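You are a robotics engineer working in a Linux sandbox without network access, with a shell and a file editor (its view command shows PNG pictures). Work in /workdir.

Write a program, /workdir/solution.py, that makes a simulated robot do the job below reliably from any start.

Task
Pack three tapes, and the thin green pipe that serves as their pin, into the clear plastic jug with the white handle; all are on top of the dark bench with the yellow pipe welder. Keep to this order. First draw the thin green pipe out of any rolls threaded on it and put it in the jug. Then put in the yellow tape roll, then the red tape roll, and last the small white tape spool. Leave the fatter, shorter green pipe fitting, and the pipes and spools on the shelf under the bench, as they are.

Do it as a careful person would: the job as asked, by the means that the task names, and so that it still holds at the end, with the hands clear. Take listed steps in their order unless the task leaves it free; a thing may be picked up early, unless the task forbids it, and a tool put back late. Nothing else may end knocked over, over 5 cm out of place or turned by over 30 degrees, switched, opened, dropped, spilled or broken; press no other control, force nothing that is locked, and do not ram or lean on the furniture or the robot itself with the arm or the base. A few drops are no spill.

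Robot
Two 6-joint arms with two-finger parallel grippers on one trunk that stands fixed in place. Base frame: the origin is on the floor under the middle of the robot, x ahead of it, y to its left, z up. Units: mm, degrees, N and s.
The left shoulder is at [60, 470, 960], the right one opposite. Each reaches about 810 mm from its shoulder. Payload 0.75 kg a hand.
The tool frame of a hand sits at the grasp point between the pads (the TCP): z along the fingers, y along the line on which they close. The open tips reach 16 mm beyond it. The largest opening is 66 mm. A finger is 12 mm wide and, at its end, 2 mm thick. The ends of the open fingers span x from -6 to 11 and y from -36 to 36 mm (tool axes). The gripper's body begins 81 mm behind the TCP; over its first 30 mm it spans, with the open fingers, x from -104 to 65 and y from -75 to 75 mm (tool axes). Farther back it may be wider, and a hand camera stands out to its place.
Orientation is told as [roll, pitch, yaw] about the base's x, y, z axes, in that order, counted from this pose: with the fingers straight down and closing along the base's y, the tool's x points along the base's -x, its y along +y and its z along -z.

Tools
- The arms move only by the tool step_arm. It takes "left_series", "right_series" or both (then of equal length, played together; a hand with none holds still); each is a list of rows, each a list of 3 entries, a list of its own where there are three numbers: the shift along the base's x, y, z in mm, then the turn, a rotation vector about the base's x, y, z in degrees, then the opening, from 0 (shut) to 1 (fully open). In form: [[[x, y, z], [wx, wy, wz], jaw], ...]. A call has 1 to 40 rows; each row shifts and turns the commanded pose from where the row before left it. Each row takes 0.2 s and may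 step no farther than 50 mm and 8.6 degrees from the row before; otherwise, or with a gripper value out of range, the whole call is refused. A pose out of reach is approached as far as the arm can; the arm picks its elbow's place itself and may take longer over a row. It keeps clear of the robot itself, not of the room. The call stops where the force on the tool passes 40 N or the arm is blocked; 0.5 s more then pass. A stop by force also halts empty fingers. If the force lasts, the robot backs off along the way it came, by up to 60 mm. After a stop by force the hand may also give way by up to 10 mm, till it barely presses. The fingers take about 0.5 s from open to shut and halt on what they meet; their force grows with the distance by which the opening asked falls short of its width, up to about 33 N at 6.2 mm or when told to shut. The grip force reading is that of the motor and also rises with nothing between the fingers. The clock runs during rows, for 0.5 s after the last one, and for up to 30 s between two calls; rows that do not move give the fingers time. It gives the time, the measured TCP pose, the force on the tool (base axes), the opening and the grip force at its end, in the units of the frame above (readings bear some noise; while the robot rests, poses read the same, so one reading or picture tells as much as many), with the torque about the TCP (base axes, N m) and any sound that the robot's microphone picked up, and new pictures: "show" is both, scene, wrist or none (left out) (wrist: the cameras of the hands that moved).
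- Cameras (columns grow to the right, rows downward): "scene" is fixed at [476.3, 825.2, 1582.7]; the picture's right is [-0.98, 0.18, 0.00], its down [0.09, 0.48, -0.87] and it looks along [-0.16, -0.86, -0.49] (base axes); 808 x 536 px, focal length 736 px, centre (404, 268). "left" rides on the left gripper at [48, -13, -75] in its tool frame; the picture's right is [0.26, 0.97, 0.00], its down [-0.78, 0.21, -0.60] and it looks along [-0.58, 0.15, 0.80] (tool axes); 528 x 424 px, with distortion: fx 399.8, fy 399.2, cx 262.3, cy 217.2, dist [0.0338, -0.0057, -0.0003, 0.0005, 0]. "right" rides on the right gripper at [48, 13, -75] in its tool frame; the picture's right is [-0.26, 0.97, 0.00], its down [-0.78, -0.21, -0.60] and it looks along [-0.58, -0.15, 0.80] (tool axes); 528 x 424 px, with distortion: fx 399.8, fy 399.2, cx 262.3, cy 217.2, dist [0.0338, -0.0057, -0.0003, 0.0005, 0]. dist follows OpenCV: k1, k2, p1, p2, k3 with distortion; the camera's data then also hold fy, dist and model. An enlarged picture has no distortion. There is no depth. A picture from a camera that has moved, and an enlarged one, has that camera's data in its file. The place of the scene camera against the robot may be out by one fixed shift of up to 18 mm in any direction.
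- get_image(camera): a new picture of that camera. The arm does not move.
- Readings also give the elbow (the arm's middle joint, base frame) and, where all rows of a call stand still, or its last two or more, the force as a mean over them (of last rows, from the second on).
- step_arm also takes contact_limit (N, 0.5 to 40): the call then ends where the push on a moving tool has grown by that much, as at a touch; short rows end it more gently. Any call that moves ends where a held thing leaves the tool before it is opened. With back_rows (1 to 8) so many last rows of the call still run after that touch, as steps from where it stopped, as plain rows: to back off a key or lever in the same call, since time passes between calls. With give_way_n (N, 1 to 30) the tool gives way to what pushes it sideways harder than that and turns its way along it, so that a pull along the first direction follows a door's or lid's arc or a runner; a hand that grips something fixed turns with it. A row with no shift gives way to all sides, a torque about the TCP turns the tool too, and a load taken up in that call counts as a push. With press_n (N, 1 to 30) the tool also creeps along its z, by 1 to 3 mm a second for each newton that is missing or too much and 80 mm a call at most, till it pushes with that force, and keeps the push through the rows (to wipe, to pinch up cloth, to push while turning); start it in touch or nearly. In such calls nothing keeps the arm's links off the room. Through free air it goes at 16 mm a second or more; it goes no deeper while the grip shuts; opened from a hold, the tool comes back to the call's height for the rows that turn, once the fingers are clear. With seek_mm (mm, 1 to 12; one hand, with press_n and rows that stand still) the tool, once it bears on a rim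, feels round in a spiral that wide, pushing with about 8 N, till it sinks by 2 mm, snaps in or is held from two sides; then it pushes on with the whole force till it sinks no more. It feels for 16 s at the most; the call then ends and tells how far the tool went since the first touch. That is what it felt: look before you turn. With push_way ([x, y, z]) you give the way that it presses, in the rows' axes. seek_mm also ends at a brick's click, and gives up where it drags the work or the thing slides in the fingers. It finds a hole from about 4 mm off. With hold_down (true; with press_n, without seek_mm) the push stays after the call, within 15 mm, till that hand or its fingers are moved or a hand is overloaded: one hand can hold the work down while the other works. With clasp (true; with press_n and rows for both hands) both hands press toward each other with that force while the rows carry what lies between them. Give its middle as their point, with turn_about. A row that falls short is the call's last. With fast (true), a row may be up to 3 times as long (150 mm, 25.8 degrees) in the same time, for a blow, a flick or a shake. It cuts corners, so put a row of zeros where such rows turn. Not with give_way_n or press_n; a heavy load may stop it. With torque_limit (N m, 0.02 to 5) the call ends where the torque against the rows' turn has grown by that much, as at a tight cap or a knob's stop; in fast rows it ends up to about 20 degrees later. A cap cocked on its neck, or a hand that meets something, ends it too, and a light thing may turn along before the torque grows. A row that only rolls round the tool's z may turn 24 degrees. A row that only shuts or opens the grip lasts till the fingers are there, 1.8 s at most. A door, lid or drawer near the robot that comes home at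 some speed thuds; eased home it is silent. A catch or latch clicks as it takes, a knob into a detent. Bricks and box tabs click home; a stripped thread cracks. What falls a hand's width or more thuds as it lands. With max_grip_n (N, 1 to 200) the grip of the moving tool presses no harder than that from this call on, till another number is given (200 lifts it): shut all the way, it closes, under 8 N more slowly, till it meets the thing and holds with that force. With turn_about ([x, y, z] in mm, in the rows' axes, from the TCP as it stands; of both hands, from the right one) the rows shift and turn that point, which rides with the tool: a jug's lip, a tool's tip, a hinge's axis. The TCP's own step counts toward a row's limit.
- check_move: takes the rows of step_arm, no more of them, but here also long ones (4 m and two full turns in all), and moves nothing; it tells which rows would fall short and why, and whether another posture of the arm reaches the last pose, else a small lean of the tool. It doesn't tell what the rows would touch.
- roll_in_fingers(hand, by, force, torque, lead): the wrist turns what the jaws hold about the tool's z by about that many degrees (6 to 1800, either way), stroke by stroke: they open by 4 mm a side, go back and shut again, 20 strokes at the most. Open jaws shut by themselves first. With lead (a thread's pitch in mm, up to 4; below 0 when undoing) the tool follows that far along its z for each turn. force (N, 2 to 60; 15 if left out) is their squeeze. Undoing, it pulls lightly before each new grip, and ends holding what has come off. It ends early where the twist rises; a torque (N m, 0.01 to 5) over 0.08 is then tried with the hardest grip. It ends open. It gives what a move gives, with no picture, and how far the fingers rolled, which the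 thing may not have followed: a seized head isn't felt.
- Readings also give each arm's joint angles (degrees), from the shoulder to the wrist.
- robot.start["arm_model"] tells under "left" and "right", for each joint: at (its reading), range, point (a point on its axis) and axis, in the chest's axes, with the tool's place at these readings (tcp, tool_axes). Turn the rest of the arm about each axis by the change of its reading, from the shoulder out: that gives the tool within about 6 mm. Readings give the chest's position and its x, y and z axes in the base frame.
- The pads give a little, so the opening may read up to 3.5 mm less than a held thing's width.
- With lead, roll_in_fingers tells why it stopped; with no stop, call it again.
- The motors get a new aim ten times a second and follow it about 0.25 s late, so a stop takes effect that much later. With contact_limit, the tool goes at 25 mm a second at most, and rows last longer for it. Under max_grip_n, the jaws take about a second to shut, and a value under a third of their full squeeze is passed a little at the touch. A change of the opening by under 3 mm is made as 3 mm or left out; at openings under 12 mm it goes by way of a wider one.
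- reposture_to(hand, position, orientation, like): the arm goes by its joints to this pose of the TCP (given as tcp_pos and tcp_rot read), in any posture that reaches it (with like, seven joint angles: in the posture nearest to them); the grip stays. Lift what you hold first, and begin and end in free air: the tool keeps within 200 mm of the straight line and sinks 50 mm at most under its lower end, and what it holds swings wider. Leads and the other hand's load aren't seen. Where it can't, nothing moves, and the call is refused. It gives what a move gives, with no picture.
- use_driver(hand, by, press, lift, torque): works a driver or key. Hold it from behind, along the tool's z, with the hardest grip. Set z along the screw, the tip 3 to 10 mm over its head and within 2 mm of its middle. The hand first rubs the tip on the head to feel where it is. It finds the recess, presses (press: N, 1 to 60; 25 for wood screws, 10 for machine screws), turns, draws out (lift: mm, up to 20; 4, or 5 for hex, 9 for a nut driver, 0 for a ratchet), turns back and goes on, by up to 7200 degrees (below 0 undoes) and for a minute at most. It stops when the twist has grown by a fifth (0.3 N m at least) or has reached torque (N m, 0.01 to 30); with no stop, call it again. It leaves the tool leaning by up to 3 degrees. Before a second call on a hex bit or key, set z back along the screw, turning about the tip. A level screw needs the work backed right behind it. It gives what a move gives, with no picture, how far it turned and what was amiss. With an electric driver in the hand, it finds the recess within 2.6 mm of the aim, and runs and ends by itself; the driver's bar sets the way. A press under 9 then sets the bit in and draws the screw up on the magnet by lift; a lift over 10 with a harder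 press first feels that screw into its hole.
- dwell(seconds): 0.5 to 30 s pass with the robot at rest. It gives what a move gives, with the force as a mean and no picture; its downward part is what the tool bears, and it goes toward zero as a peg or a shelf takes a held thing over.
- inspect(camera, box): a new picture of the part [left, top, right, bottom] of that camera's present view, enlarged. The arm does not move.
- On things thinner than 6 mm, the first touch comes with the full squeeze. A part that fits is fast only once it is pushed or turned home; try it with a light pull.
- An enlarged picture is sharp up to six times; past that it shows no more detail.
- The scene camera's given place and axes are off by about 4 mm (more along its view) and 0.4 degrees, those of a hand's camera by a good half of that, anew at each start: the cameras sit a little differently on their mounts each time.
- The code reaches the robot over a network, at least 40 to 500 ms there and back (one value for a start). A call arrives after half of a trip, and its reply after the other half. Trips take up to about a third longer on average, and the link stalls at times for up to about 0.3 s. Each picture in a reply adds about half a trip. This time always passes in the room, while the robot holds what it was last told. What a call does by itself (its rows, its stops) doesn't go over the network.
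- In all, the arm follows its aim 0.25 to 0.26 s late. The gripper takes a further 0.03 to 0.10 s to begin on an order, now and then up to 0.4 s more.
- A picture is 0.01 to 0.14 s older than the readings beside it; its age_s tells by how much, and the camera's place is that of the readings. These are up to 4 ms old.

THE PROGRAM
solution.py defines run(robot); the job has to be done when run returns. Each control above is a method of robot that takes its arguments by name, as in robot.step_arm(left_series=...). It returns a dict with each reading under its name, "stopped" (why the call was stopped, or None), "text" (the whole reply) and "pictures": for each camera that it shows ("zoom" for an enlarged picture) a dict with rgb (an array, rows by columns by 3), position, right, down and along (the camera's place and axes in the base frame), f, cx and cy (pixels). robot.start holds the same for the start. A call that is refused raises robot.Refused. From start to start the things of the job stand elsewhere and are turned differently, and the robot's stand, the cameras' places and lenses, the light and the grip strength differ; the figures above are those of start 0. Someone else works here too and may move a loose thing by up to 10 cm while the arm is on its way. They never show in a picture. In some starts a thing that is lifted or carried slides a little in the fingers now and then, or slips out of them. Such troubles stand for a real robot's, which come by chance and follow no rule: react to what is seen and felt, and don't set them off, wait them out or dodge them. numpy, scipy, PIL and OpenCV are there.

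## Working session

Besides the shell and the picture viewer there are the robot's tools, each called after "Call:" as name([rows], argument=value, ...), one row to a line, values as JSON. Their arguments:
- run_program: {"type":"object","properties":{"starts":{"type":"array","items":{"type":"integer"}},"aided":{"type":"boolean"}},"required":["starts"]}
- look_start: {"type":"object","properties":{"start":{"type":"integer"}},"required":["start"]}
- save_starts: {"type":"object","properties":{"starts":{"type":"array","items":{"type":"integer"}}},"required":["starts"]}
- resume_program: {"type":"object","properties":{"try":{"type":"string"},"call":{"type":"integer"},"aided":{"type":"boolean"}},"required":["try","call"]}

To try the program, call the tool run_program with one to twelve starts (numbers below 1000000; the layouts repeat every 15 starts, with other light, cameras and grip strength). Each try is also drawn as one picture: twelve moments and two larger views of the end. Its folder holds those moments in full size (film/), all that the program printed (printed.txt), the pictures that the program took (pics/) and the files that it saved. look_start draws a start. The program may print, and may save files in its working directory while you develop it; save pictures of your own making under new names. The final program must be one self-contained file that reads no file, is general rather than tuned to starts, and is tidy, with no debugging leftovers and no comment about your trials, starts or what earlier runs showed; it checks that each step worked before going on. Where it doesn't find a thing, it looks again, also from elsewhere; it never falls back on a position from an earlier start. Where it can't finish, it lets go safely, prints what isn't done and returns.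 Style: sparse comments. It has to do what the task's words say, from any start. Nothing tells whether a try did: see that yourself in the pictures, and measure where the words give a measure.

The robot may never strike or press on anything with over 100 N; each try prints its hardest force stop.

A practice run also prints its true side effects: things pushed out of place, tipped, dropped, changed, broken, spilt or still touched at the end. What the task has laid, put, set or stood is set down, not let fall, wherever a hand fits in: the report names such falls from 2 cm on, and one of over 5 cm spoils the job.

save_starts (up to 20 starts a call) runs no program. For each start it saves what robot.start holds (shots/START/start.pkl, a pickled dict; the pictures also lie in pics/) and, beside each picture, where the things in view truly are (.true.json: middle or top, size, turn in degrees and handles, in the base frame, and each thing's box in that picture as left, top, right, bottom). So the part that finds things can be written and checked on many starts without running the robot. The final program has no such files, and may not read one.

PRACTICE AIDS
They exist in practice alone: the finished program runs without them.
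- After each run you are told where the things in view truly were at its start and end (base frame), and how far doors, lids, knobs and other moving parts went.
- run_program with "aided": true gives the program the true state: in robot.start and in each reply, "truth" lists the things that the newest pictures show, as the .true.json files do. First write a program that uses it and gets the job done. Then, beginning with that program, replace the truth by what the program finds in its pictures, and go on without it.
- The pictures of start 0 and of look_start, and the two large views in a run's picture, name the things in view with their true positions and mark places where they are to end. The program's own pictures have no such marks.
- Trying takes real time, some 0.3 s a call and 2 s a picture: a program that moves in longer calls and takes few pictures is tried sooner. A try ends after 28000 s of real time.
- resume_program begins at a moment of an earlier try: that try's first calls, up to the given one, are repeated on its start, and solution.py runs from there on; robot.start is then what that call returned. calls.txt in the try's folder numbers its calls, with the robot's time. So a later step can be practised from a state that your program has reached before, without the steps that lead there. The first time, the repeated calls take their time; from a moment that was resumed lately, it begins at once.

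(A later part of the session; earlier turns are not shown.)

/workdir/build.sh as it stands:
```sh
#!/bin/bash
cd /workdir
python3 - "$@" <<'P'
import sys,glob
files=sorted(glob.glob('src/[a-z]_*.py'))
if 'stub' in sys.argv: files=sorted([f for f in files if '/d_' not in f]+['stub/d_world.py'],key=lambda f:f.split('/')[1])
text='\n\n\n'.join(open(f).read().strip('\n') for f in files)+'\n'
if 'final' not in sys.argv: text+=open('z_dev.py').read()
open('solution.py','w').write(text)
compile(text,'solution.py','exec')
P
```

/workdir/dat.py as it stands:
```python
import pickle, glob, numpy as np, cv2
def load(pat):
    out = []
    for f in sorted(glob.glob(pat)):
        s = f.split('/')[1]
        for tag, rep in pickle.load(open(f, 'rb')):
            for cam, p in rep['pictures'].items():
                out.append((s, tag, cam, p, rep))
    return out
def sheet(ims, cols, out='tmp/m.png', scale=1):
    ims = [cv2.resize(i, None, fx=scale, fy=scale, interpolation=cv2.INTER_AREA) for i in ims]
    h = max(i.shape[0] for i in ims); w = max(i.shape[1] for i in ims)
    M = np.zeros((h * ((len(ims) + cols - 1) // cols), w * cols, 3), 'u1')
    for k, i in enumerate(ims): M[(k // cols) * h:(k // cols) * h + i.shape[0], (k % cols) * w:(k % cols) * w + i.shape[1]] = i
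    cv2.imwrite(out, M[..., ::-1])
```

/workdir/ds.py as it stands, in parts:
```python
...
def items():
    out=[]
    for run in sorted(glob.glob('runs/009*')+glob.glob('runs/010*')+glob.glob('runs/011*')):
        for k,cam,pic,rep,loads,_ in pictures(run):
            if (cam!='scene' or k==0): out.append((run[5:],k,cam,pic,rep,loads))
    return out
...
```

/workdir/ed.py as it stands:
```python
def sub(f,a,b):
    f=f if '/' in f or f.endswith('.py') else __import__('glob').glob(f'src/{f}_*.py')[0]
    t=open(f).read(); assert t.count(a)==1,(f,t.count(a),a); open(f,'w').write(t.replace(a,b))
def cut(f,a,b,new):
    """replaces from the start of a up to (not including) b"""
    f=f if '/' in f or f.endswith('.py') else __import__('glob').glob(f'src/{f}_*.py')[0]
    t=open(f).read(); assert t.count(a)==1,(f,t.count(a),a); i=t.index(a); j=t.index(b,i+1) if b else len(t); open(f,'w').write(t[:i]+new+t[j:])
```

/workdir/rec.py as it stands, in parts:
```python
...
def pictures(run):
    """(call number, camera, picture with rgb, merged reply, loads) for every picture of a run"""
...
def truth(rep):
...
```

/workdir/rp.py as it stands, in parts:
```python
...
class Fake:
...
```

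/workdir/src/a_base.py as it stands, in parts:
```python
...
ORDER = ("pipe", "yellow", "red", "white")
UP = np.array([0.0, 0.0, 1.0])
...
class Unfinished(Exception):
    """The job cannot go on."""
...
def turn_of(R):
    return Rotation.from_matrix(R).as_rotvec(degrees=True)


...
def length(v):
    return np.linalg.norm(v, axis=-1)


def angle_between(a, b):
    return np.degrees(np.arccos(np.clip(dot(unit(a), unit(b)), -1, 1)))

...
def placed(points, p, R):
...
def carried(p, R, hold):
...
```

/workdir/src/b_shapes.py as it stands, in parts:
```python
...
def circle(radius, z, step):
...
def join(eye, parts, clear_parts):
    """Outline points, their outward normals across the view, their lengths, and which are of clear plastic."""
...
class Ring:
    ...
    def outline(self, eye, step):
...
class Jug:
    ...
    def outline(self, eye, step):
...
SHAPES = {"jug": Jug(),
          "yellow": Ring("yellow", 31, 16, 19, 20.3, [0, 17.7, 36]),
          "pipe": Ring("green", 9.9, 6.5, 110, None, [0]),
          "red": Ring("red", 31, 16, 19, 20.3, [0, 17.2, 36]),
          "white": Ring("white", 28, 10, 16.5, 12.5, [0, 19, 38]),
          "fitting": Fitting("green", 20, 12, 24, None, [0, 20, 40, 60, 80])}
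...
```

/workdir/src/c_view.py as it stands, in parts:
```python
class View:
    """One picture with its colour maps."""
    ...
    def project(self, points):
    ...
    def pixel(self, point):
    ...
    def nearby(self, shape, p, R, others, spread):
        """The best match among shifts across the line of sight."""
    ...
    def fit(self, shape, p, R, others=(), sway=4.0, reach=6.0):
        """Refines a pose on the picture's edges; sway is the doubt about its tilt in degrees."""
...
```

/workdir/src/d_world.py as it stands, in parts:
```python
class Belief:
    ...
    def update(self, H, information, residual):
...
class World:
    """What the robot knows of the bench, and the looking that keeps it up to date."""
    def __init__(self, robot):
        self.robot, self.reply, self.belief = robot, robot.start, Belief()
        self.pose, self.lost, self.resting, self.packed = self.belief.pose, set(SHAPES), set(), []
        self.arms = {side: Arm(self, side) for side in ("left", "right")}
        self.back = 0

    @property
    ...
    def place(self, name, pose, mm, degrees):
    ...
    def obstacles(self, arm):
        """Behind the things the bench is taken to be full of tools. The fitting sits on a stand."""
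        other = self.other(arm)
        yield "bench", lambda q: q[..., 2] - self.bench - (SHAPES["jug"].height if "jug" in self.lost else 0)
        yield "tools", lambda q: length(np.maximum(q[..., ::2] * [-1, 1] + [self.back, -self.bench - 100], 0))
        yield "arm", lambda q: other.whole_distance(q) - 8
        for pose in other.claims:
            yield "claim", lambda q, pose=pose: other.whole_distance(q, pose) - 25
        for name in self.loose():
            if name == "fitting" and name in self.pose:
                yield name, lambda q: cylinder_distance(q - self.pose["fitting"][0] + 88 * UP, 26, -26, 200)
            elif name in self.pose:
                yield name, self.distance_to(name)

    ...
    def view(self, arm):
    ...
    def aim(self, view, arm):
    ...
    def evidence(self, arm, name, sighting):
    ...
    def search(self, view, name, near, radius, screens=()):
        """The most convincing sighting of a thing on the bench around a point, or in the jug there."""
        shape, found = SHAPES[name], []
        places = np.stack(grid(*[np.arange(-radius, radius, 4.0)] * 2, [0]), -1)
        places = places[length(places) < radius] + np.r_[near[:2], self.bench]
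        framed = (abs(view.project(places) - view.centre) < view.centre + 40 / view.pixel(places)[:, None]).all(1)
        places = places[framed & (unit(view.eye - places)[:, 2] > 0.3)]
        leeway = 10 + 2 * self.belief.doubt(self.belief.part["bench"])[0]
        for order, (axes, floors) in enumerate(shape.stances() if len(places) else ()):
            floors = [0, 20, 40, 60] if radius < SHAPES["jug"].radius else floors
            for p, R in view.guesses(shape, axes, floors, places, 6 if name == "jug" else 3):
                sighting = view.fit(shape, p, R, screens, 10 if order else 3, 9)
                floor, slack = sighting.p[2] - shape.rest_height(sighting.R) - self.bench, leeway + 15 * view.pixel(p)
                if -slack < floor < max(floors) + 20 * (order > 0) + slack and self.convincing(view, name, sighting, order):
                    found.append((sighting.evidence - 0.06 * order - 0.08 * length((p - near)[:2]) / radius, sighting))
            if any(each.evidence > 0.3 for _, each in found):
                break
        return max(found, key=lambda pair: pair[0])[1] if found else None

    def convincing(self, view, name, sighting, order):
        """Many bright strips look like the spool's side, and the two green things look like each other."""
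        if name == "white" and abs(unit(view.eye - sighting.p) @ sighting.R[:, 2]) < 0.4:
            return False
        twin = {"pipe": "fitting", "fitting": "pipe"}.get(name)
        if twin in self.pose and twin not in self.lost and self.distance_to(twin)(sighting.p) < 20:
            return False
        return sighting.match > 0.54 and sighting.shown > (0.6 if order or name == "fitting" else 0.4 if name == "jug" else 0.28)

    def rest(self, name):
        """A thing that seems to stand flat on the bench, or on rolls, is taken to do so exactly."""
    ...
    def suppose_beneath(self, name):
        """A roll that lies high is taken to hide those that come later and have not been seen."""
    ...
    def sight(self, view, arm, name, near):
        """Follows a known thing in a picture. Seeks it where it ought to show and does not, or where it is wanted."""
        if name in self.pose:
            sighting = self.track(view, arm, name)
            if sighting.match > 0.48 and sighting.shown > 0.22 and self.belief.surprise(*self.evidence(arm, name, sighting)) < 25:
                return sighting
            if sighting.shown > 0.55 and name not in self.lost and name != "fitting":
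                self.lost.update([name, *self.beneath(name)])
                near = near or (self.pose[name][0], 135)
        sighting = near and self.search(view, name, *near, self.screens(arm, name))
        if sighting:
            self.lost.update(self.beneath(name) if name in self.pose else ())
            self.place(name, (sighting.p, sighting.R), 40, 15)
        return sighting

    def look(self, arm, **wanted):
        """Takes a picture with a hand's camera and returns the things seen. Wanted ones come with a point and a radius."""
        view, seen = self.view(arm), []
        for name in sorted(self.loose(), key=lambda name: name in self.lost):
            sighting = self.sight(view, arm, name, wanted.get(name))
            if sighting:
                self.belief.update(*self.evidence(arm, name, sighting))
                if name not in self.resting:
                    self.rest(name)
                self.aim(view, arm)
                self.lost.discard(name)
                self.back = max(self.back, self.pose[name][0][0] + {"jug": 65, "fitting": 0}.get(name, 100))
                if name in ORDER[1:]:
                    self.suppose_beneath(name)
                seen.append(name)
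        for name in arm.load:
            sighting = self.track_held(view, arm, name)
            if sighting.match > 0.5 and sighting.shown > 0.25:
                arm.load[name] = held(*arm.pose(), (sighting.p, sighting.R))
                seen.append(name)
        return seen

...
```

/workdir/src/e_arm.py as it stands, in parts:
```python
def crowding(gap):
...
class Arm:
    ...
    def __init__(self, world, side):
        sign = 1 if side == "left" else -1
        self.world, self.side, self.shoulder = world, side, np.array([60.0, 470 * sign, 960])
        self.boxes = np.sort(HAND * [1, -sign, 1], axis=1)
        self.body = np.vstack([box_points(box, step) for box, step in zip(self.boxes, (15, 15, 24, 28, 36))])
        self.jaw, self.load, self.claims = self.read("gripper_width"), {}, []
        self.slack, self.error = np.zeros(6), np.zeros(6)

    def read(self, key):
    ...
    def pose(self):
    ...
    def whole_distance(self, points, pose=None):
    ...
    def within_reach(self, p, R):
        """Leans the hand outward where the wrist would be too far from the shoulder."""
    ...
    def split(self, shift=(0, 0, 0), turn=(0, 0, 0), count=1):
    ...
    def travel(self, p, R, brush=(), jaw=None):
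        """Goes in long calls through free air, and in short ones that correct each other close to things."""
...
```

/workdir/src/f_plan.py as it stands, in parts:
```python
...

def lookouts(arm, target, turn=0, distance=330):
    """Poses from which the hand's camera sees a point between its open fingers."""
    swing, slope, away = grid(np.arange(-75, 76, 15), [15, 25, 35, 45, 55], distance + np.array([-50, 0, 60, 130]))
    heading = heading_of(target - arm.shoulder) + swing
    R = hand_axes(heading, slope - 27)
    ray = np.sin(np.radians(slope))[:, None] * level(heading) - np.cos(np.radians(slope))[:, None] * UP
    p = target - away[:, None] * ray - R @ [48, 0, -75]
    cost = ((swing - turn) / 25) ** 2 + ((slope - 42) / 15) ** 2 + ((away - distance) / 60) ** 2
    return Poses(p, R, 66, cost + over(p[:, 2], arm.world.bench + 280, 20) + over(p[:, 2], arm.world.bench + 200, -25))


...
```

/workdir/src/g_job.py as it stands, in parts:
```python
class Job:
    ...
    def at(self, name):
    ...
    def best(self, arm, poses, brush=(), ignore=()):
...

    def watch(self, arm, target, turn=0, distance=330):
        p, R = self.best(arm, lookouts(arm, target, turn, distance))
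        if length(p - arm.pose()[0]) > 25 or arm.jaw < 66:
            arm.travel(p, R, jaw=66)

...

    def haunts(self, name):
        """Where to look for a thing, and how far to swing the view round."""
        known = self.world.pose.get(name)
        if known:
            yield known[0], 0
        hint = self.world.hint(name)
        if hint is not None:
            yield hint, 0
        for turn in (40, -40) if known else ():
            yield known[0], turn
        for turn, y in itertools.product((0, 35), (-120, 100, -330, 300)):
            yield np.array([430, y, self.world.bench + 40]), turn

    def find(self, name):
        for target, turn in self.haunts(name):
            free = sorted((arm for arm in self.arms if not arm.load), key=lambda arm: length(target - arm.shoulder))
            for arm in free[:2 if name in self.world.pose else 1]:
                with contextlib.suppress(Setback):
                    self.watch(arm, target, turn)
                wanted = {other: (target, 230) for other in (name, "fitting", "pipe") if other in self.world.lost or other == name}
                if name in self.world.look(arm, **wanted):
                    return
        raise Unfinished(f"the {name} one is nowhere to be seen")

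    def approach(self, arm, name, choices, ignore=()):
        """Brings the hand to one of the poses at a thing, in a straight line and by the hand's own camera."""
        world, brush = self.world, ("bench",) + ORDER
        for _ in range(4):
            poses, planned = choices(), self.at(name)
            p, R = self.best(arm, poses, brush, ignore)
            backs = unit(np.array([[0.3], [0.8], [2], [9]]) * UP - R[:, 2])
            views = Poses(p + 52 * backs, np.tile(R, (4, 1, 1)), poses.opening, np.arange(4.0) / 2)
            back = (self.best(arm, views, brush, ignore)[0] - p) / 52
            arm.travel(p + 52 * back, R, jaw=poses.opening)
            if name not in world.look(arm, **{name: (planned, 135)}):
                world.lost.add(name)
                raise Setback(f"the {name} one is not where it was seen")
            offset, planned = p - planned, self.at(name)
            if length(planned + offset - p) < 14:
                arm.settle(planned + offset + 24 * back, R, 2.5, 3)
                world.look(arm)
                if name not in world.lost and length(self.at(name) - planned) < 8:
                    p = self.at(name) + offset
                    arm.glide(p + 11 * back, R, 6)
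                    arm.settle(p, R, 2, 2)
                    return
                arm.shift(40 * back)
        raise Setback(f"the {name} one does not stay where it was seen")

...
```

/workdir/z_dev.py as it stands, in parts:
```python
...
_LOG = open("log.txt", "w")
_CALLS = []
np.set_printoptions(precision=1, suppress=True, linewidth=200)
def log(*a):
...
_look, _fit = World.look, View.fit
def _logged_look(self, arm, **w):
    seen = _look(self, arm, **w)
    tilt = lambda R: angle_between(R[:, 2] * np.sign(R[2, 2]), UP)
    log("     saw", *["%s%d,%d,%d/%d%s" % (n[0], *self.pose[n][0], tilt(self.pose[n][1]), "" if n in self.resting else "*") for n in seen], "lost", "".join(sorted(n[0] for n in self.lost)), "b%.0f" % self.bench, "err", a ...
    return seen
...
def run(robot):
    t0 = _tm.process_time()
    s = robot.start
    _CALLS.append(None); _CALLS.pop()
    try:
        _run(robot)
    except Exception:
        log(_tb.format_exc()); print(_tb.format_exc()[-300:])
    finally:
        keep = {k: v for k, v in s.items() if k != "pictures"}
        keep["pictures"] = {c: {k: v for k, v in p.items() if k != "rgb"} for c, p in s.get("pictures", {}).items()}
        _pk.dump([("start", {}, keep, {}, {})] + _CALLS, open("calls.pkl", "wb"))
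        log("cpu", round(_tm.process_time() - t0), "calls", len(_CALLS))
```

```bash
cd /workdir && cut -c1-190 runs/012_start21/log.txt; echo; cut -c1-190 runs/012_start8/log.txt | tail -95
```

```text
find yellow
hint yellow
    1 get_image {'camera': 'scene'} P338,-140,915/0 J335,30,935/0 T340,-140,904/0 T340,-140,885/0 W338,-140,868/0
 => hint [ 344.2 -129.   923. ]
watch right [ 344.2 -129.   923. ] 0
travel right [ 238.9 -255.4 1099.9] R(50,17) jaw=66
    2 r 2.9 8 [-74.1  23.9 -97.4] -> [ 236.5 -257.8 1099.7] [  0.6 -17.5  49.9] F [6. 7. 7.] w 65.9 
settle right [ 238.9 -255.4 1099.9] R(50,17) 6 2
    3 get_image {'camera': 'right'} P338,-140,915/0 J335,30,935/0 T340,-140,904/0 T340,-140,885/0 W338,-140,868/0
     saw y342,-155,898/1* p347,-148,902/0 r342,-155,880/0* w341,-156,862/0* f371,-314,950/1* lost j b848 err [ 0.1  0.7  0.4  1.3  1.2 -1.8]
pack pipe
find jug
hint jug
    4 get_image {'camera': 'scene'} P338,-140,915/0 J335,30,935/0 T340,-140,904/0 T340,-140,885/0 W338,-140,868/0
 => hint [367.    1.5 932.3]
watch left [367.    1.5 932.3] 0
travel left [ 276.8  139.1 1109.2] R(-56,17) jaw=66
    5 l 9.8 18 [ -24.4 -331.9  -96.8] -> [ 275.6  140.2 1100.9] [  0.1 -16.8 -56.7] F [ 2. -3.  9.] w 65.9 
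settle left [ 276.8  139.1 1109.2] R(-56,17) 6 2
    6 l 10.7 1 [ 0.3  0.4 29.6] -> [ 277.4  135.7 1111.9] [  0.3 -18.6 -56.9] F [  0.   2. -10.] w 65.9 
    7 get_image {'camera': 'left'} P338,-140,915/0 J335,30,935/0 T340,-140,904/0 T340,-140,885/0 W338,-140,868/0
     saw f370,-314,950/2* lost j b847 err [-2.6 -5.   2.  -1.5  0.4 -0.2]
watch right [ 430.  -120.   887.4] 0
travel right [ 310.5 -233.1 1064.2] R(43,17) jaw=66
    8 r 14.2 5 [ 81.7  29.1 -37.3] -> [ 310.2 -231.8 1062.2] [ -1.8 -17.6  45.9] F [-8. -7. -4.] w 65.9 
settle right [ 310.5 -233.1 1064.2] R(43,17) 6 2
    9 get_image {'camera': 'right'} P338,-140,915/0 J335,30,935/0 T340,-140,904/0 T340,-140,885/0 W338,-140,868/0
     saw y342,-153,898/0 p342,-150,907/0 f381,-311,943/2* lost j b853 err [ 3.  -3.  -0.9  1.9  1.2 -1.2]
watch left [430.  100.  892.8] 0
travel left [ 313.7  216.3 1069.6] R(-45,18) jaw=66
    10 l 17.8 5 [ 34.3  85.2 -54.9] -> [ 309.8  219.1 1067.1] [ -0.2 -16.4 -45. ] F [  9. -10.   7.] w 65.9 
settle left [ 313.7  216.3 1069.6] R(-45,18) 6 2
    11 get_image {'camera': 'left'} P338,-140,915/0 J335,30,935/0 T340,-140,904/0 T340,-140,885/0 W338,-140,868/0
     saw j483,287,951/8* lost  b853 err [ 2.1 -1.4  1.5 -0.5 -0.8  0. ]
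arrangement
 => arrangement (right [0. 0. 0.])
draw_pipe right left
make_room left (([ 344.7 -144.6  921.5] R(-105,66))) [ 342.5 -150.6  907.5]
watch right [ 342.5 -150.6  907.5] distance=370
travel right [ 214.8 -295.  1112.7] R(48,17) jaw=66
    12 r 25.1 7 [-106.2  -65.7   53.4] -> [ 212.4 -292.6 1118.5] [ -2.4 -18.2  50.4] F [6. 5. 5.] w 65.9 
settle right [ 214.8 -295.  1112.7] R(48,17) 6 2
approach left yellow fork_choices
travel left [ 355.3 -104.9  953.3] R(-105,66) jaw=46
    13 l 31.4 20 [  54.5 -301.5 -102.8] -> [363.1 -74.1 963.2] [  -4.5  -66.  -101.3] F [-15.  16.   1.] w 46.1 
    14 l 32.4 2 [-10.2 -29.3 -11.6] -> [ 352.5 -103.4  952.5] [  -2.2  -65.9 -103.2] F [-14.  18.   2.] w 45.9 
settle left [ 355.3 -104.9  953.3] R(-105,66) 6 2
    15 get_image {'camera': 'left'} P316,-201,915/0 J376,-167,935/0 T316,-203,904/0 T317,-203,885/0 W316,-201,868/0
     saw lost prwy b853 err [ 2.1 -0.6  0.1  0.1 -0.5  0.5]
SETBACK in approach the yellow one is not where it was seen
SETBACK in draw_pipe the yellow one is not where it was seen
recover
cpu 13 calls 15

     saw y387,-129,910/0 p384,-130,920/0 r387,-128,892/0 f434,-288,933/2* j373,42,939/0 lost  b865 err [-3.  -2.9  4.8 -1.  -1.2 -0.4]
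arrangement
 => arrangement (right [0. 0. 0.])
draw_pipe right left
make_room left (([ 378.5 -127.7  933.4] R(-14,65))) [ 384.8 -130.6  920. ]
watch right [ 384.8 -130.6  920. ] distance=370
travel right [ 251.5 -269.9 1125.2] R(46,17) jaw=66
    8 r 12.8 2 [-19.3 -14.4  27.4] -> [ 254.9 -266.9 1130. ] [ -1.3 -18.8  50.7] F [ 2.  0. -9.] w 65.9 
settle right [ 251.5 -269.9 1125.2] R(46,17) 6 2
    9 r 13.6 1 [ -5.2  -5.6 -10.8] -> [ 249.7 -269.6 1126.1] [ -1.8 -17.5  50.9] F [10.  7.  7.] w 65.9 
approach left yellow fork_choices
travel left [ 338.8 -117.   965.2] R(-14,65) jaw=46
    10 l 17.8 14 [  40.8 -217.9  -81.6] -> [ 320.9  -29.4 1058.6] [ 16.6 -49.3 -28.5] F [-4. 18. -3.] w 46.1 
    11 l 20.0 8 [  4.3 -79.3 -68.1] -> [ 324.  -110.4  990.5] [  1.5 -65.  -15.7] F [-4. 22. -1.] w 46.1 
    12 l 21.0 2 [ 17.8  -3.3 -30.3] -> [ 341.3 -114.6  966.3] [ -0.2 -65.3 -14.6] F [ 0. -5.  5.] w 46.1 
settle left [ 338.8 -117.   965.2] R(-14,65) 6 2
    13 l 21.8 1 [ 5.7  3.6 -6.5] -> [ 346.7 -111.6  958.7] [  1.  -65.3 -14.8] F [-1.  5.  2.] w 46.1 
    14 get_image {'camera': 'left'} P388,-140,915/0 J370,59,935/0 T390,-140,904/0 T390,-140,885/0 W388,-140,868/0
     saw y388,-133,910/0 p386,-134,920/0 lost  b865 err [-8.  -1.6 -0.6 -0.4  0.4 -0.8]
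settle left [ 361.6 -126.8  948.2] R(-14,65) 2.5 3
    15 l 23.4 3 [ 22.9 -13.2 -10.2] -> [ 369.2 -120.4  944.3] [  3.1 -65.7 -16.6] F [-7. 26.  2.] w 46.1 
    16 l 24.4 1 [ 0.3 -4.4  4.3] -> [ 370.2 -125.6  947. ] [  2.1 -66.2 -16.1] F [-7. 26.  2.] w 46.1 
    17 get_image {'camera': 'left'} P388,-140,915/0 J370,59,935/0 T390,-140,904/0 T390,-140,885/0 W388,-140,868/0
     saw y388,-133,910/0 p386,-134,920/0 lost  b865 err [-7.4 -1.7 -0.1 -0.3  0.3 -1.2]
    18 l 25.8 2 [ 8.9 -2.5 -6.9] -> [ 378.6 -127.8  940.1] [  0.6 -66.3 -14.6] F [-7. 26.  2.] w 46.1 
settle left [ 380.2 -132.2  933.4] R(-14,65) 2 2
    19 l 26.8 2 [ 8.9 -2.4 -6.8] -> [ 388.1 -131.6  934.3] [  0.8 -66.3 -14.6] F [-7. 29.  1.] w 46.1 
 => approach None
bear left [-0. -0. -8.] ([ 380.8 -133.6  934.4] R(-15,66))
    20 l 27.8 2 [ -1.6   4.8 -25.2] -> [ 390.3 -129.3  932. ] [  2.4 -67.2 -15.9] F [ 2. -8. 10.] w 46.1 
pick right pipe pull_choices (arm)
approach right pipe pull_choices (arm)
travel right [ 401.  -157.3 1018. ] R(120,35) jaw=38
    21 r 32.3 17 [168.   92.2 -81.2] -> [ 416.1 -184.7 1039. ] [  1.5 -35.2 122.7] F [13.  6.  5.] w 38.2 
    22 r 33.2 2 [-16.   28.7 -19.6] -> [ 400.4 -153.1 1015.4] [  0.8 -34.6 123.2] F [16.  8.  3.] w 38.2 
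settle right [ 401.  -157.3 1018. ] R(120,35) 6 2
    23 get_image {'camera': 'right'} P388,-140,915/0 J370,59,935/0 T390,-140,904/0 T390,-140,885/0 W388,-140,868/0
     saw j371,42,939/0 p386,-136,918/0 lost  b863 err [ 0.7 -4.5  3.4 -2.4  2.4 -3.6]
settle right [ 394.1 -147.9  990.7] R(120,35) 2.5 3
    24 r 35.1 4 [ -6.9   9.7 -28.1] -> [ 392.3 -145.8  983. ] [ -3.1 -35.6 125.3] F [18. 10. -0.] w 38.2 
    25 r 35.9 1 [ 5.2  4.5 10.7] -> [ 395.3 -142.3  989.5] [ -4.6 -35.9 126.1] F [ 0. -1. -8.] w 38.2 
    26 r 36.6 1 [-6.  -3.7 -8.3] -> [ 391.3 -142.1  986.5] [ -3.7 -35.8 125.7] F [15.  8. -1.] w 38.2 
    27 get_image {'camera': 'right'} P388,-140,915/0 J370,59,935/0 T390,-140,904/0 T390,-140,885/0 W388,-140,868/0
     saw lost  b863 err [ 0.7 -4.2  3.2 -2.2  2.5 -3.5]
    28 r 38.0 2 [ -0.6   3.8 -26.2] -> [ 388.1 -139.8  975.3] [ -3.5 -35.8 125.7] F [ 1. -1.  5.] w 38.2 
settle right [ 388.4 -138.4  969.4] R(120,35) 2 2
    29 r 39.1 2 [-0.6  5.4 -9.2] -> [ 387.6 -135.6  965.7] [ -3.5 -35.7 125.7] F [3. 1. 6.] w 38.2 
 => approach None
    30 r 40.2 2 [0. 0. 0.] -> [ 387.3 -135.3  965.3] [ -3.5 -35.8 125.8] F [-1. -2.  5.] w 18.4 
bear left [-0. -0. -7.] ([ 380.8 -133.6  934.4] R(-15,66))
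    31 l 41.2 2 [ -1.6   1.1 -14.9] -> [ 389.3 -129.4  932.1] [  2.5 -67.1 -16. ] F [-2.  3. 16.] w 46.1 
bear right [0. 0. 4.] ([ 388.1 -139.4  968.5] R(120,35))
    32 r 42.2 2 [ 5.1  3.4 26.1] -> [ 389.2 -135.3  966.4] [ -3.9 -35.2 126. ] F [-15.  -8. -18.] w 18.4 
bear right [0. 0. 4.] ([ 388.1 -139.4  968.5] R(120,35))
    33 r 43.2 2 [-0.4  0.7  4.2] -> [ 390.2 -134.9  968. ] [ -4.1 -35.1 126.1] F [-11.  -6. -18.] w 18.4 
bear right [0. 0. 4.] ([ 388.1 -139.4  968.5] R(120,35))
    34 r 44.2 2 [-1.   0.5  4.3] -> [ 390.3 -134.8  968.9] [ -4.3 -35.1 126.4] F [  6.   4. -14.] w 18.4 
bear left [-0. -0. -5.] ([ 380.8 -133.6  934.4] R(-15,66))
    35 l 45.2 2 [ -1.4   0.6 -10.7] -> [ 389.6 -131.3  932.1] [  2.9 -66.9 -16.5] F [-5. 21. 19.] w 46.1 
bear right [0. 0. 4.] ([ 388.1 -139.4  968.5] R(120,35))
    36 r 46.2 2 [-1.1  0.4  4.3] -> [ 390.3 -134.7  969.5] [ -4.4 -35.2 126.5] F [  4.   2. -17.] w 18.4 
bear right [0. 0. 4.] ([ 388.1 -139.4  968.5] R(120,35))
    37 r 47.2 2 [-1.1  0.4  4.3] -> [ 389.8 -133.6  971. ] [ -4.3 -35.5 126.3] F [  9.   5. -17.] w 18.4 
bear left [-0. -0. -5.] ([ 380.8 -133.6  934.4] R(-15,66))
    38 l 48.2 2 [ -1.5   1.9 -10.7] -> [ 389.5 -131.4  931.9] [  2.  -66.9 -15.5] F [  5. -20.  26.] w 46.1 
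bear right [0. 0. 4.] ([ 388.1 -139.4  968.5] R(120,35))
    39 r 49.1 2 [-0.8 -0.4  4.3] -> [ 390.1 -133.5  971.6] [ -4.4 -35.6 126.1] F [ 11.   7. -19.] w 18.4 
bear right [0. 0. 4.] ([ 388.1 -139.4  968.5] R(120,35))
    40 r 50.1 2 [-1.  -0.4  4.3] -> [ 390.1 -133.5  972.1] [ -4.4 -35.6 126.1] F [ 12.   7. -22.] w 18.4 
    41 r 51.7 5 [-3.7 -2.3 38.2] -> [ 386.1 -132.2 1034.7] [ -6.7 -37.3 127.4] F [-1.  1. -9.] w 18.4 
    42 r 52.9 2 [ 3.6 -1.5 -5. ] -> [ 387.8 -135.9 1047.2] [ -4.3 -35.7 126. ] F [-16. -10.  -7.] w 18.4 
    43 get_image {'camera': 'left'} P390,-142,996/1 J370,59,935/0 T393,-139,904/0 T393,-139,885/0 W391,-139,868/0
     saw y388,-135,907/0 lost  b863 err [-8.4 -3.4 -1.1 -0.4  0.4 -1.3]
settle right [ 423.2 -189.4 1065. ] R(119,35) 15 2
    44 r 55.3 7 [ 36.5 -51.2  15. ] -> [ 423.1 -183.3 1063. ] [ -3.8 -35.8 125.7] F [-19.  -7.  -8.] w 18.4 
    45 l 56.5 3 [ 6.  -8.4 61.5] -> [ 388.5 -131.4  932.2] [  1.4 -66.6 -15.1] F [-2.  7.  3.] w 46.1 
settle left [ 380.  -134.8  956.1] R(-15,66) 8 2
    46 l 57.7 3 [ 0.3 -1.1 40.7] -> [ 388.9 -132.9  944.2] [  2.2 -66.3 -15.8] F [-0.  5. -8.] w 46.1 
    47 l 58.7 2 [-1.2  4.3  4.7] -> [ 388.1 -131.2  953.3] [  2.7 -65.9 -16.3] F [  6. -20.  -5.] w 46.1 
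settle left [ 353.3 -127.7  964.6] R(-14,65) 8 2
    48 l 60.1 4 [-28.1   6.7  11.9] -> [ 363.5 -125.7  967.3] [  2.7 -65.9 -16.3] F [  8. -30.  -3.] w 46.1 
    49 get_image {'camera': 'left'} P426,-189,1013/1 J370,59,935/0 T393,-139,904/0 T393,-139,885/0 W391,-139,868/0
     saw y388,-134,908/0 lost  b863 err [-8.3 -3.4 -0.9 -0.4  0.4 -1.3]
put_in_jug right pipe
    50 get_image {'camera': 'right'} P426,-189,1013/1 J370,59,935/0 T393,-139,904/0 T393,-139,885/0 W391,-139,868/0
     saw p422,-184,1015/0* lost  b863 err [ 0.2 -4.7  2.7 -2.2  2.5 -3.5] p[28.9 -1.  41.5]/34
make_room right (([ 356.4   42.9 1135.6] R(47,38)) ([ 365.4   56.9 1016.1] R(42,29))) [371.8  42.5 939.2]
watch left [371.8  42.5 939.2] distance=370
travel left [ 238.9  224.7 1107.7] R(-53,27) jaw=66
SETBACK in travel the left hand has no free way
SETBACK in watch the left hand has no free way
SETBACK in make_room the left hand has no free way
SETBACK in put_in_jug the left hand has no free way
recover
cpu 10 calls 50
```

```bash
cd /workdir && python3 - <<'E'
from ed import *
sub('z_dev.py','''    seen = _look(self, arm, **w)
''','''    state = _pk.loads(_pk.dumps((self.belief.state, self.belief.spread, self.pose, self.lost, self.resting, self.packed, self.back, w, {s: (a.load, a.jaw, a.error) for s, a in self.arms.items()})))
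    _LOOKS[len(_CALLS) + 1] = state
    seen = _look(self, arm, **w)
''')
sub('z_dev.py','_CALLS = []\n','_CALLS = []; _LOOKS = {}\n')
sub('z_dev.py','''        log("cpu",''','''        _pk.dump(_LOOKS, open("looks.pkl", "wb"))
        log("cpu",''')
E
cat > rv.py <<'E'
# re-runs recorded looks from their state and draws the fits: rv.py run call call ...
from rp import *
import pickle
from dat import sheet
def restore(run,k,P=None):
    P=P or pictures(run); _,cam,pic,rep,loads,pose=[x for x in P if x[0]==k][0]
    f=Fake(rep); f.rep,f.pic=rep,pic; w=World(f); wanted={}
    if os.path.exists(run+'/looks.pkl'):
        L=pickle.load(open(run+'/looks.pkl','rb'))
        if k in L:
            w.belief.state,w.belief.spread,pose,w.lost,w.resting,w.packed,w.back,wanted,arms=L[k]; w.pose.update(pose)
            for s,a in w.arms.items(): a.load,a.jaw,a.error=arms[s]
    return w,cam,wanted,rec.truth(rep)
def draw(im,v,shape,p,R,col):
    q,_,span,_=v.outline(shape,p[None],R[None],4)
    for u in v.project(q[0][span[0]>0]).round().astype(int): cv2.circle(im,tuple(map(int,np.clip(u,-5,2000))),0,col)
def show(w,cam,wanted,T,quiet=False):
    fits=[]; fit=View.fit
    def g(v,shape,p,R,*a):
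        s=fit(v,shape,p,R,*a); n=[k for k in SHAPES if SHAPES[k] is shape][0]; fits.append((n,s,v.eye,v.axes)); w.v=v; return s
    View.fit=g; seen=w.look(w.arms[cam],**wanted); View.fit=fit
    v=w.v if fits else w.view(w.arms[cam]); im=(255*(v.rgb/255)**.7*(.6+.4*v.open[...,None])).astype('u1')
    for n in seen: draw(im,v,SHAPES[n],*(carried(*w.arms[cam].pose(),w.arms[cam].load[n]) if n in w.arms[cam].load else w.pose[n]),(0,255,255))
    for n,s,eye,axes in fits:
        if s.shown>.1:
            if n not in seen and s.match>.3: v.eye,v.axes=eye,axes; draw(im,v,SHAPES[n],s.p,s.R,(255,0,255))
            if not quiet: print('  ',n,s.p,'tilt %.0f match %.2f shown %.2f'%(angle_between(s.R[:,2],UP),s.match,s.shown))
    print('seen',seen,'lost',w.lost); return im
if __name__=='__main__':
    ims=[]
    for a in sys.argv[1:]:
        if not a.isdigit(): run='runs/'+a; P=pictures(run); continue
        w,cam,wanted,T=restore(run,int(a),P); print(a,cam,wanted)
        if os.environ.get('WANT'): wanted={n:(T[n][0],200) for n in os.environ['WANT'].split()}
        ims.append(show(w,cam,wanted,T,os.environ.get('Q')))
    sheet(ims,min(len(ims),2 if len(ims)==4 else 3))
E
WANT="jug" python3 rv.py 012_start21 7 11 9 012_start8 27
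```

```text
7 left {}
   jug [353.8  25.4 942.7] tilt 4 match 0.33 shown 0.84
   jug [368.   32.6 932.4] tilt 4 match 0.22 shown 0.89
   jug [228.2 141.4 934.8] tilt 3 match 0.41 shown 0.30
   jug [226.6 149.9 939.6] tilt 3 match 0.57 shown 0.22
   jug [349.4   8.8 930. ] tilt 4 match 0.48 shown 0.78
   jug [291.5 -34.6 944.2] tilt 2 match 0.24 shown 0.68
seen [] lost {'pipe', 'jug', 'fitting', 'white', 'red', 'yellow'}
11 left {}
   jug [408.5  14.3 941.8] tilt 2 match 0.20 shown 0.79
   jug [297.2  -7.9 923.1] tilt 1 match 0.10 shown 0.43
   jug [414.7   9.9 928.8] tilt 5 match 0.19 shown 0.80
   jug [363.4  12.2 933.7] tilt 3 match 0.17 shown 0.78
   jug [308.2   3.5 959.5] tilt 1 match 0.18 shown 0.27
   jug [354.1 136.4 947.7] tilt 2 match 0.23 shown 0.58
seen [] lost {'pipe', 'jug', 'fitting', 'white', 'red', 'yellow'}
9 right {}
   jug [ 543.7 -202.1  922.5] tilt 8 match 0.17 shown 0.82
   jug [ 524.7 -208.4  925.7] tilt 6 match 0.15 shown 0.82
   jug [ 571.  -188.3  921.4] tilt 3 match 0.25 shown 0.81
   jug [ 539.7 -179.   933.6] tilt 3 match 0.17 shown 0.83
   jug [ 519.2 -208.6  923.4] tilt 2 match 0.13 shown 0.83
   jug [ 514.3 -185.4  929.4] tilt 7 match 0.21 shown 0.85
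seen [] lost {'pipe', 'jug', 'fitting', 'white', 'red', 'yellow'}
27 right {}
   jug [432.  -81.1 945.4] tilt 4 match 0.28 shown 0.41
   jug [272.2 -33.8 939.8] tilt 3 match 0.19 shown 0.31
   jug [349.1  68.8 939.9] tilt 2 match 0.35 shown 0.48
   jug [333.2  59.6 939.3] tilt 2 match 0.33 shown 0.46
   jug [269.6 -30.4 938.8] tilt 4 match 0.24 shown 0.28
   jug [369.1 -34.6 938.5] tilt 2 match 0.21 shown 0.63
seen [] lost {'pipe', 'jug', 'fitting', 'white', 'red', 'yellow'}
```

View /workdir/tmp/m.png

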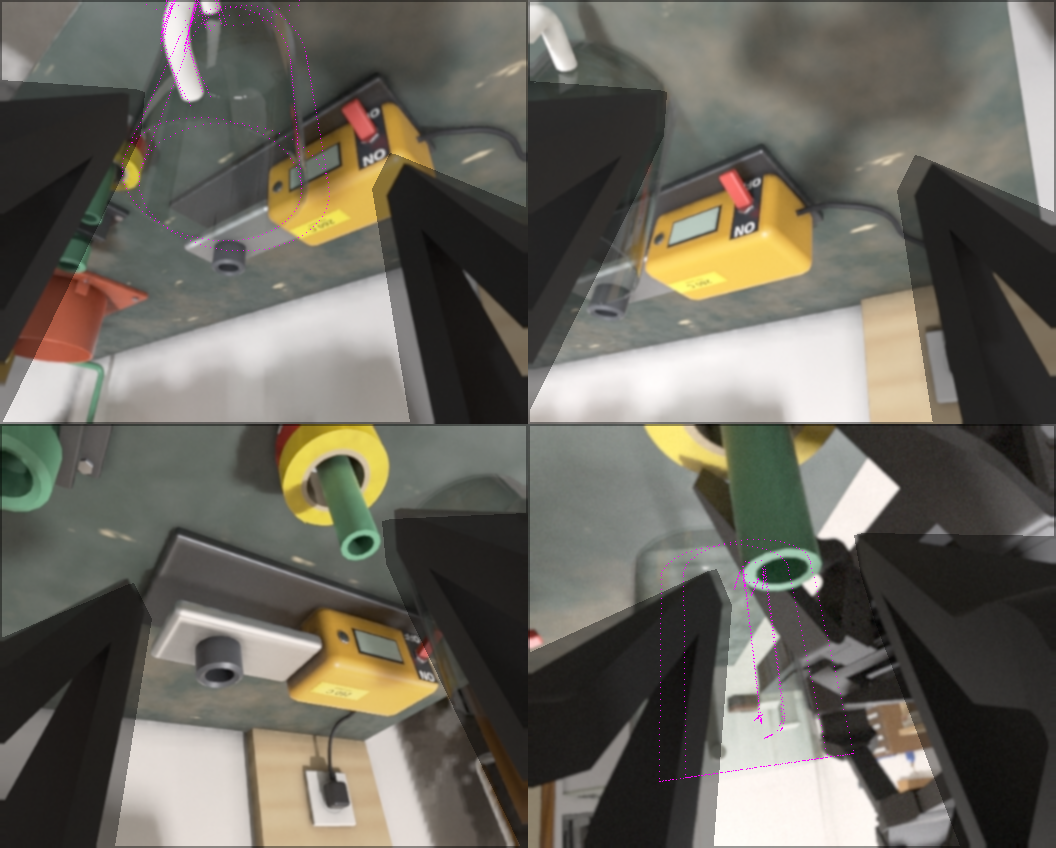

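```bash
cd /workdir && cat > tmp/jz.py <<'E'
import sys; sys.path.insert(0,'/workdir')
from rv import *
ims=[]
for run,k in [('012_start21',7),('012_start12',None),('012_start8',None),('011_start5',None),('011_start4',None)]:
    P=pictures('runs/'+run); cnt=0
    for kk in ([k] if k else [x[0] for x in P if x[1]!='scene' and x[0]>0]):
        w,cam,_,T=restore('runs/'+run,kk,P); a=w.arms[cam]; v=w.view(a); J=SHAPES['jug']; p,R=T['jug'][:2]
        s=v.fit(J,v.nearby(J,p,R,[],10),R,[],3,9)
        if s.shown<.7 or cnt>=2: continue
        cnt+=1; print(run,kk,round(s.match,2),round(s.shown,2),s.p-p,turn_of(s.R@R.T))
        c=v.project(s.p+30*s.R[:,0]); h=115/v.pixel(s.p); sc=200/h
        g=np.log(v.rgb+10); g=g-.6*cv2.GaussianBlur(g,(0,0),25); g=np.clip((g-np.median(g))*230+120,0,255).astype('u1')
        im=cv2.warpAffine(g,np.array([[sc,0,200-sc*c[0]],[0,sc,200-sc*c[1]]]),(400,400),flags=cv2.INTER_CUBIC)
        q,_,span,_=v.outline(J,s.p[None],s.R[None],6)
        for u in ((v.project(q[0][span[0]>0])-c)*sc+200).astype(int): cv2.circle(im,tuple(map(int,u)),1,(255,0,255),-1)
        ims.append(im)
sheet(ims[:9],3)
E
python3 tmp/jz.py
```

```text
012_start12 6 0.74 1.0 [11.7  2.6  3.5] [ 0.5 -1.6  1.1]
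012_start12 71 0.73 1.0 [14.8  1.2  1.9] [ 0.  -1.4  1.7]
012_start8 7 0.77 1.0 [ 1.7 11.8 -6. ] [ 0.3  1.2 -1.5]
011_start5 2 0.63 1.0 [24.9 -0.5  0.9] [ 4.5 -4.8 -0.5]
011_start5 81 0.55 0.79 [-8.9  1.6  3. ] [ 4.   4.  -1.1]
011_start4 3 0.74 1.0 [14.1 -4.4  0.8] [-2.1 -1.8  0.4]
011_start4 40 0.74 0.78 [ 8.7 -5.6  1.9] [-2.3 -1.7 -0.7]
```

View /workdir/tmp/m.png

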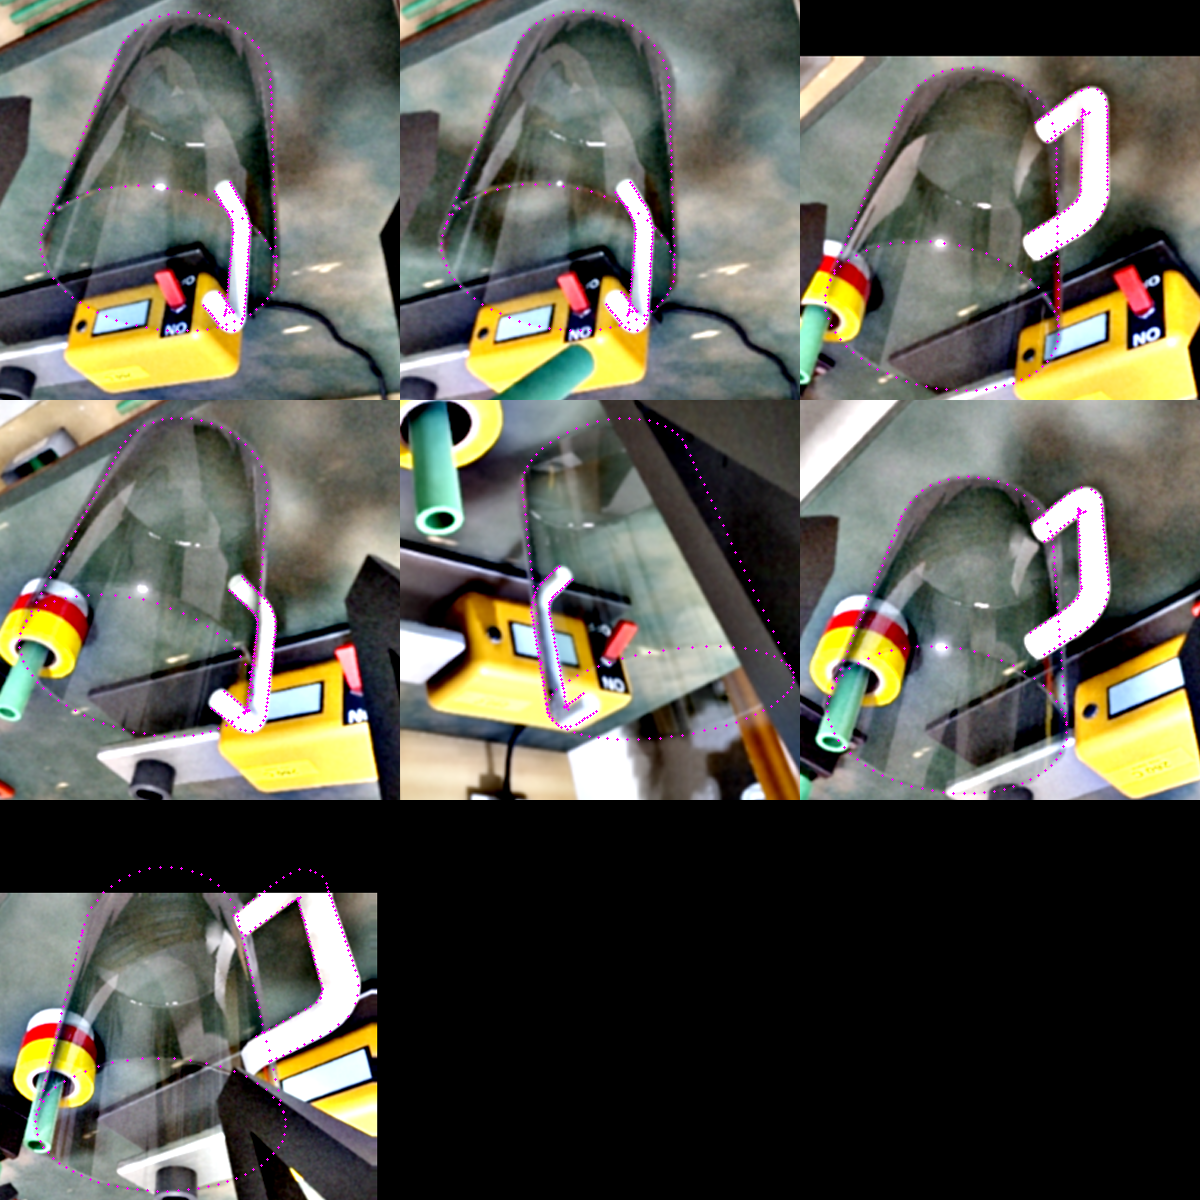

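```bash
cd /workdir && python3 - <<'E'
from ed import *
sub('f','slope - 27','slope - 31')
sub('f','def lookouts(arm, target, turn=0, distance=330):','def lookouts(arm, target, turn):')
sub('f','distance + np.array([-50, 0, 60, 130])','[310, 370, 430, 500]')
sub('f','((away - distance) / 60) ** 2','((away - 370) / 60) ** 2')
cut('g','    def watch(','    def haunts(','''    def watch(self, arm, target, turn=0, claims=()):
        """Brings a hand's camera to bear on a point, clear of the poses that the other hand is to take."""
        other, poses = self.world.other(arm), lookouts(arm, target, turn)
        points = placed(np.vstack(arm.points(66)), poses.p, poses.R)
        for pose in claims:
            poses.cost += crowding(other.whole_distance(points, pose).min(1) - 25)
        p, R = self.best(arm, poses)
        if length(p - arm.pose()[0]) > 25 or arm.jaw < 66:
            arm.travel(p, R, jaw=66)

    def make_room(self, arm, claims, target):
        raised = [(p + 90 * UP, arm.within_reach(p + 90 * UP, R)) for p, R in claims if p[2] < self.world.bench + 130]
        self.watch(self.world.other(arm), target, 0, claims + raised)

''')
cut('g','    def find(','    def approach(','''    def glance(self, arm, name, target, turn):
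        with contextlib.suppress(Setback):
            self.watch(arm, target, turn)
        wanted = [name] + [other for other in ("fitting", "pipe") if other in self.world.lost]
        return name in self.world.look(arm, **dict.fromkeys(wanted, (target, 230)))

    def find(self, name):
        free = [arm for arm in self.arms if not arm.load]
        for target, turn in self.haunts(name):
            arms = sorted(free, key=lambda arm: length(target - arm.shoulder))
            for arm in arms[:2 if name in self.world.pose else 1]:
                if self.glance(arm, name, target, turn):
                    for swing in (turn + 25, turn - 25):
                        if name in self.world.lost:
                            self.glance(arm, name, self.at(name), swing)
                    if name not in self.world.lost:
                        return
        raise Unfinished(f"the {name} one is nowhere to be seen")

''')
sub('e','self.jaw, self.load, self.claims = self.read("gripper_width"), {}, []\n        self.slack, self.error = np.zeros(6), np.zeros(6)','self.jaw, self.load, self.slack, self.error = self.read("gripper_width"), {}, np.zeros(6), np.zeros(6)')
sub('d','''        for pose in other.claims:
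            yield "claim", lambda q, pose=pose: other.whole_distance(q, pose) - 25
''','')
sub('d','''        self.back = 0
''','''        self.back, self.first_eye = 0, {}
''')
sub('d','''            self.place(name, (sighting.p, sighting.R), 40, 15)
''','''            self.place(name, (sighting.p, sighting.R), 40, 15)
            if name == "jug" and sighting.evidence < 0.36:
                self.first_eye[name] = view.eye
''')
cut('d','            if sighting:\n                self.belief.update','        for name in arm.load:','''            if sighting:
                self.belief.update(*self.evidence(arm, name, sighting))
                if length(view.eye - self.first_eye.get(name, 0)) > 60:
                    self.accept(name)
                else:
                    self.lost.add(name)
                self.aim(view, arm)
                seen.append(name)
''')
sub('d','''    def look(self, arm, **wanted):''','''    def accept(self, name):
        self.lost.discard(name)
        self.first_eye.pop(name, None)
        self.back = max(self.back, self.pose[name][0][0] + {"jug": 65, "fitting": 0}.get(name, 100))
        if name not in self.resting:
            self.rest(name)
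        if name in ORDER[1:]:
            self.suppose_beneath(name)

    def look(self, arm, **wanted):''')
sub('d','''        return sighting.match > 0.54 and sighting.shown > (0.6 if order or name == "fitting" else 0.4 if name == "jug" else 0.28)''','''        if name == "jug":
            return sighting.match > 0.48 and sighting.shown > 0.45 and angle_between(sighting.R[:, 2], UP) < 9
        return sighting.match > 0.54 and sighting.shown > (0.6 if order or name == "fitting" else 0.28)''')
sub('d','6 if name == "jug" else 3','8 if name == "jug" else 3')
E
./build.sh; cat > lg.py <<'E'
import sys,re
# compact log: lg.py run [from] [to] ; with -q only headings, looks and stops
a=[x for x in sys.argv[1:] if x!='-q']; q='-q' in sys.argv; n=0
lo,hi=int(a[1]) if len(a)>1 else 0,int(a[2]) if len(a)>2 else 9999; last=''
for l in open(f'runs/{a[0]}/log.txt'):
    l=l.rstrip(); m=re.match(r'\s+(\d+) ',l)
    if m: n=int(m[1])
    if not lo<=n<=hi: continue
    if l.startswith(('settle','bear',' => approach','hint','watch')): continue
    if 'get_image' in l:
        t=l.split('} ')[-1].split(); l=f"{n} {l.split(chr(39))[3][0]} "+' '.join(x for x in t if x not in last); last=t
        print(l,end=''); 
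        if ' s ' in l: print()
        continue
    if l.startswith('     saw'): print(' |',l[9:].split(' err')[0],l.split(']',1)[1] if ']' in l else ''); continue
    if m and q and re.search(r'w [\d.]+ $',l+' '): continue
    if q and l.startswith(('travel','make_room','approach')): continue
    print(re.sub(r'\s+',' ',re.sub(r'(\d)\.\d*',r'\1',l) if not m else re.sub(r'\[ *','[',l))[:170])
E
```

```text
(no output)
```

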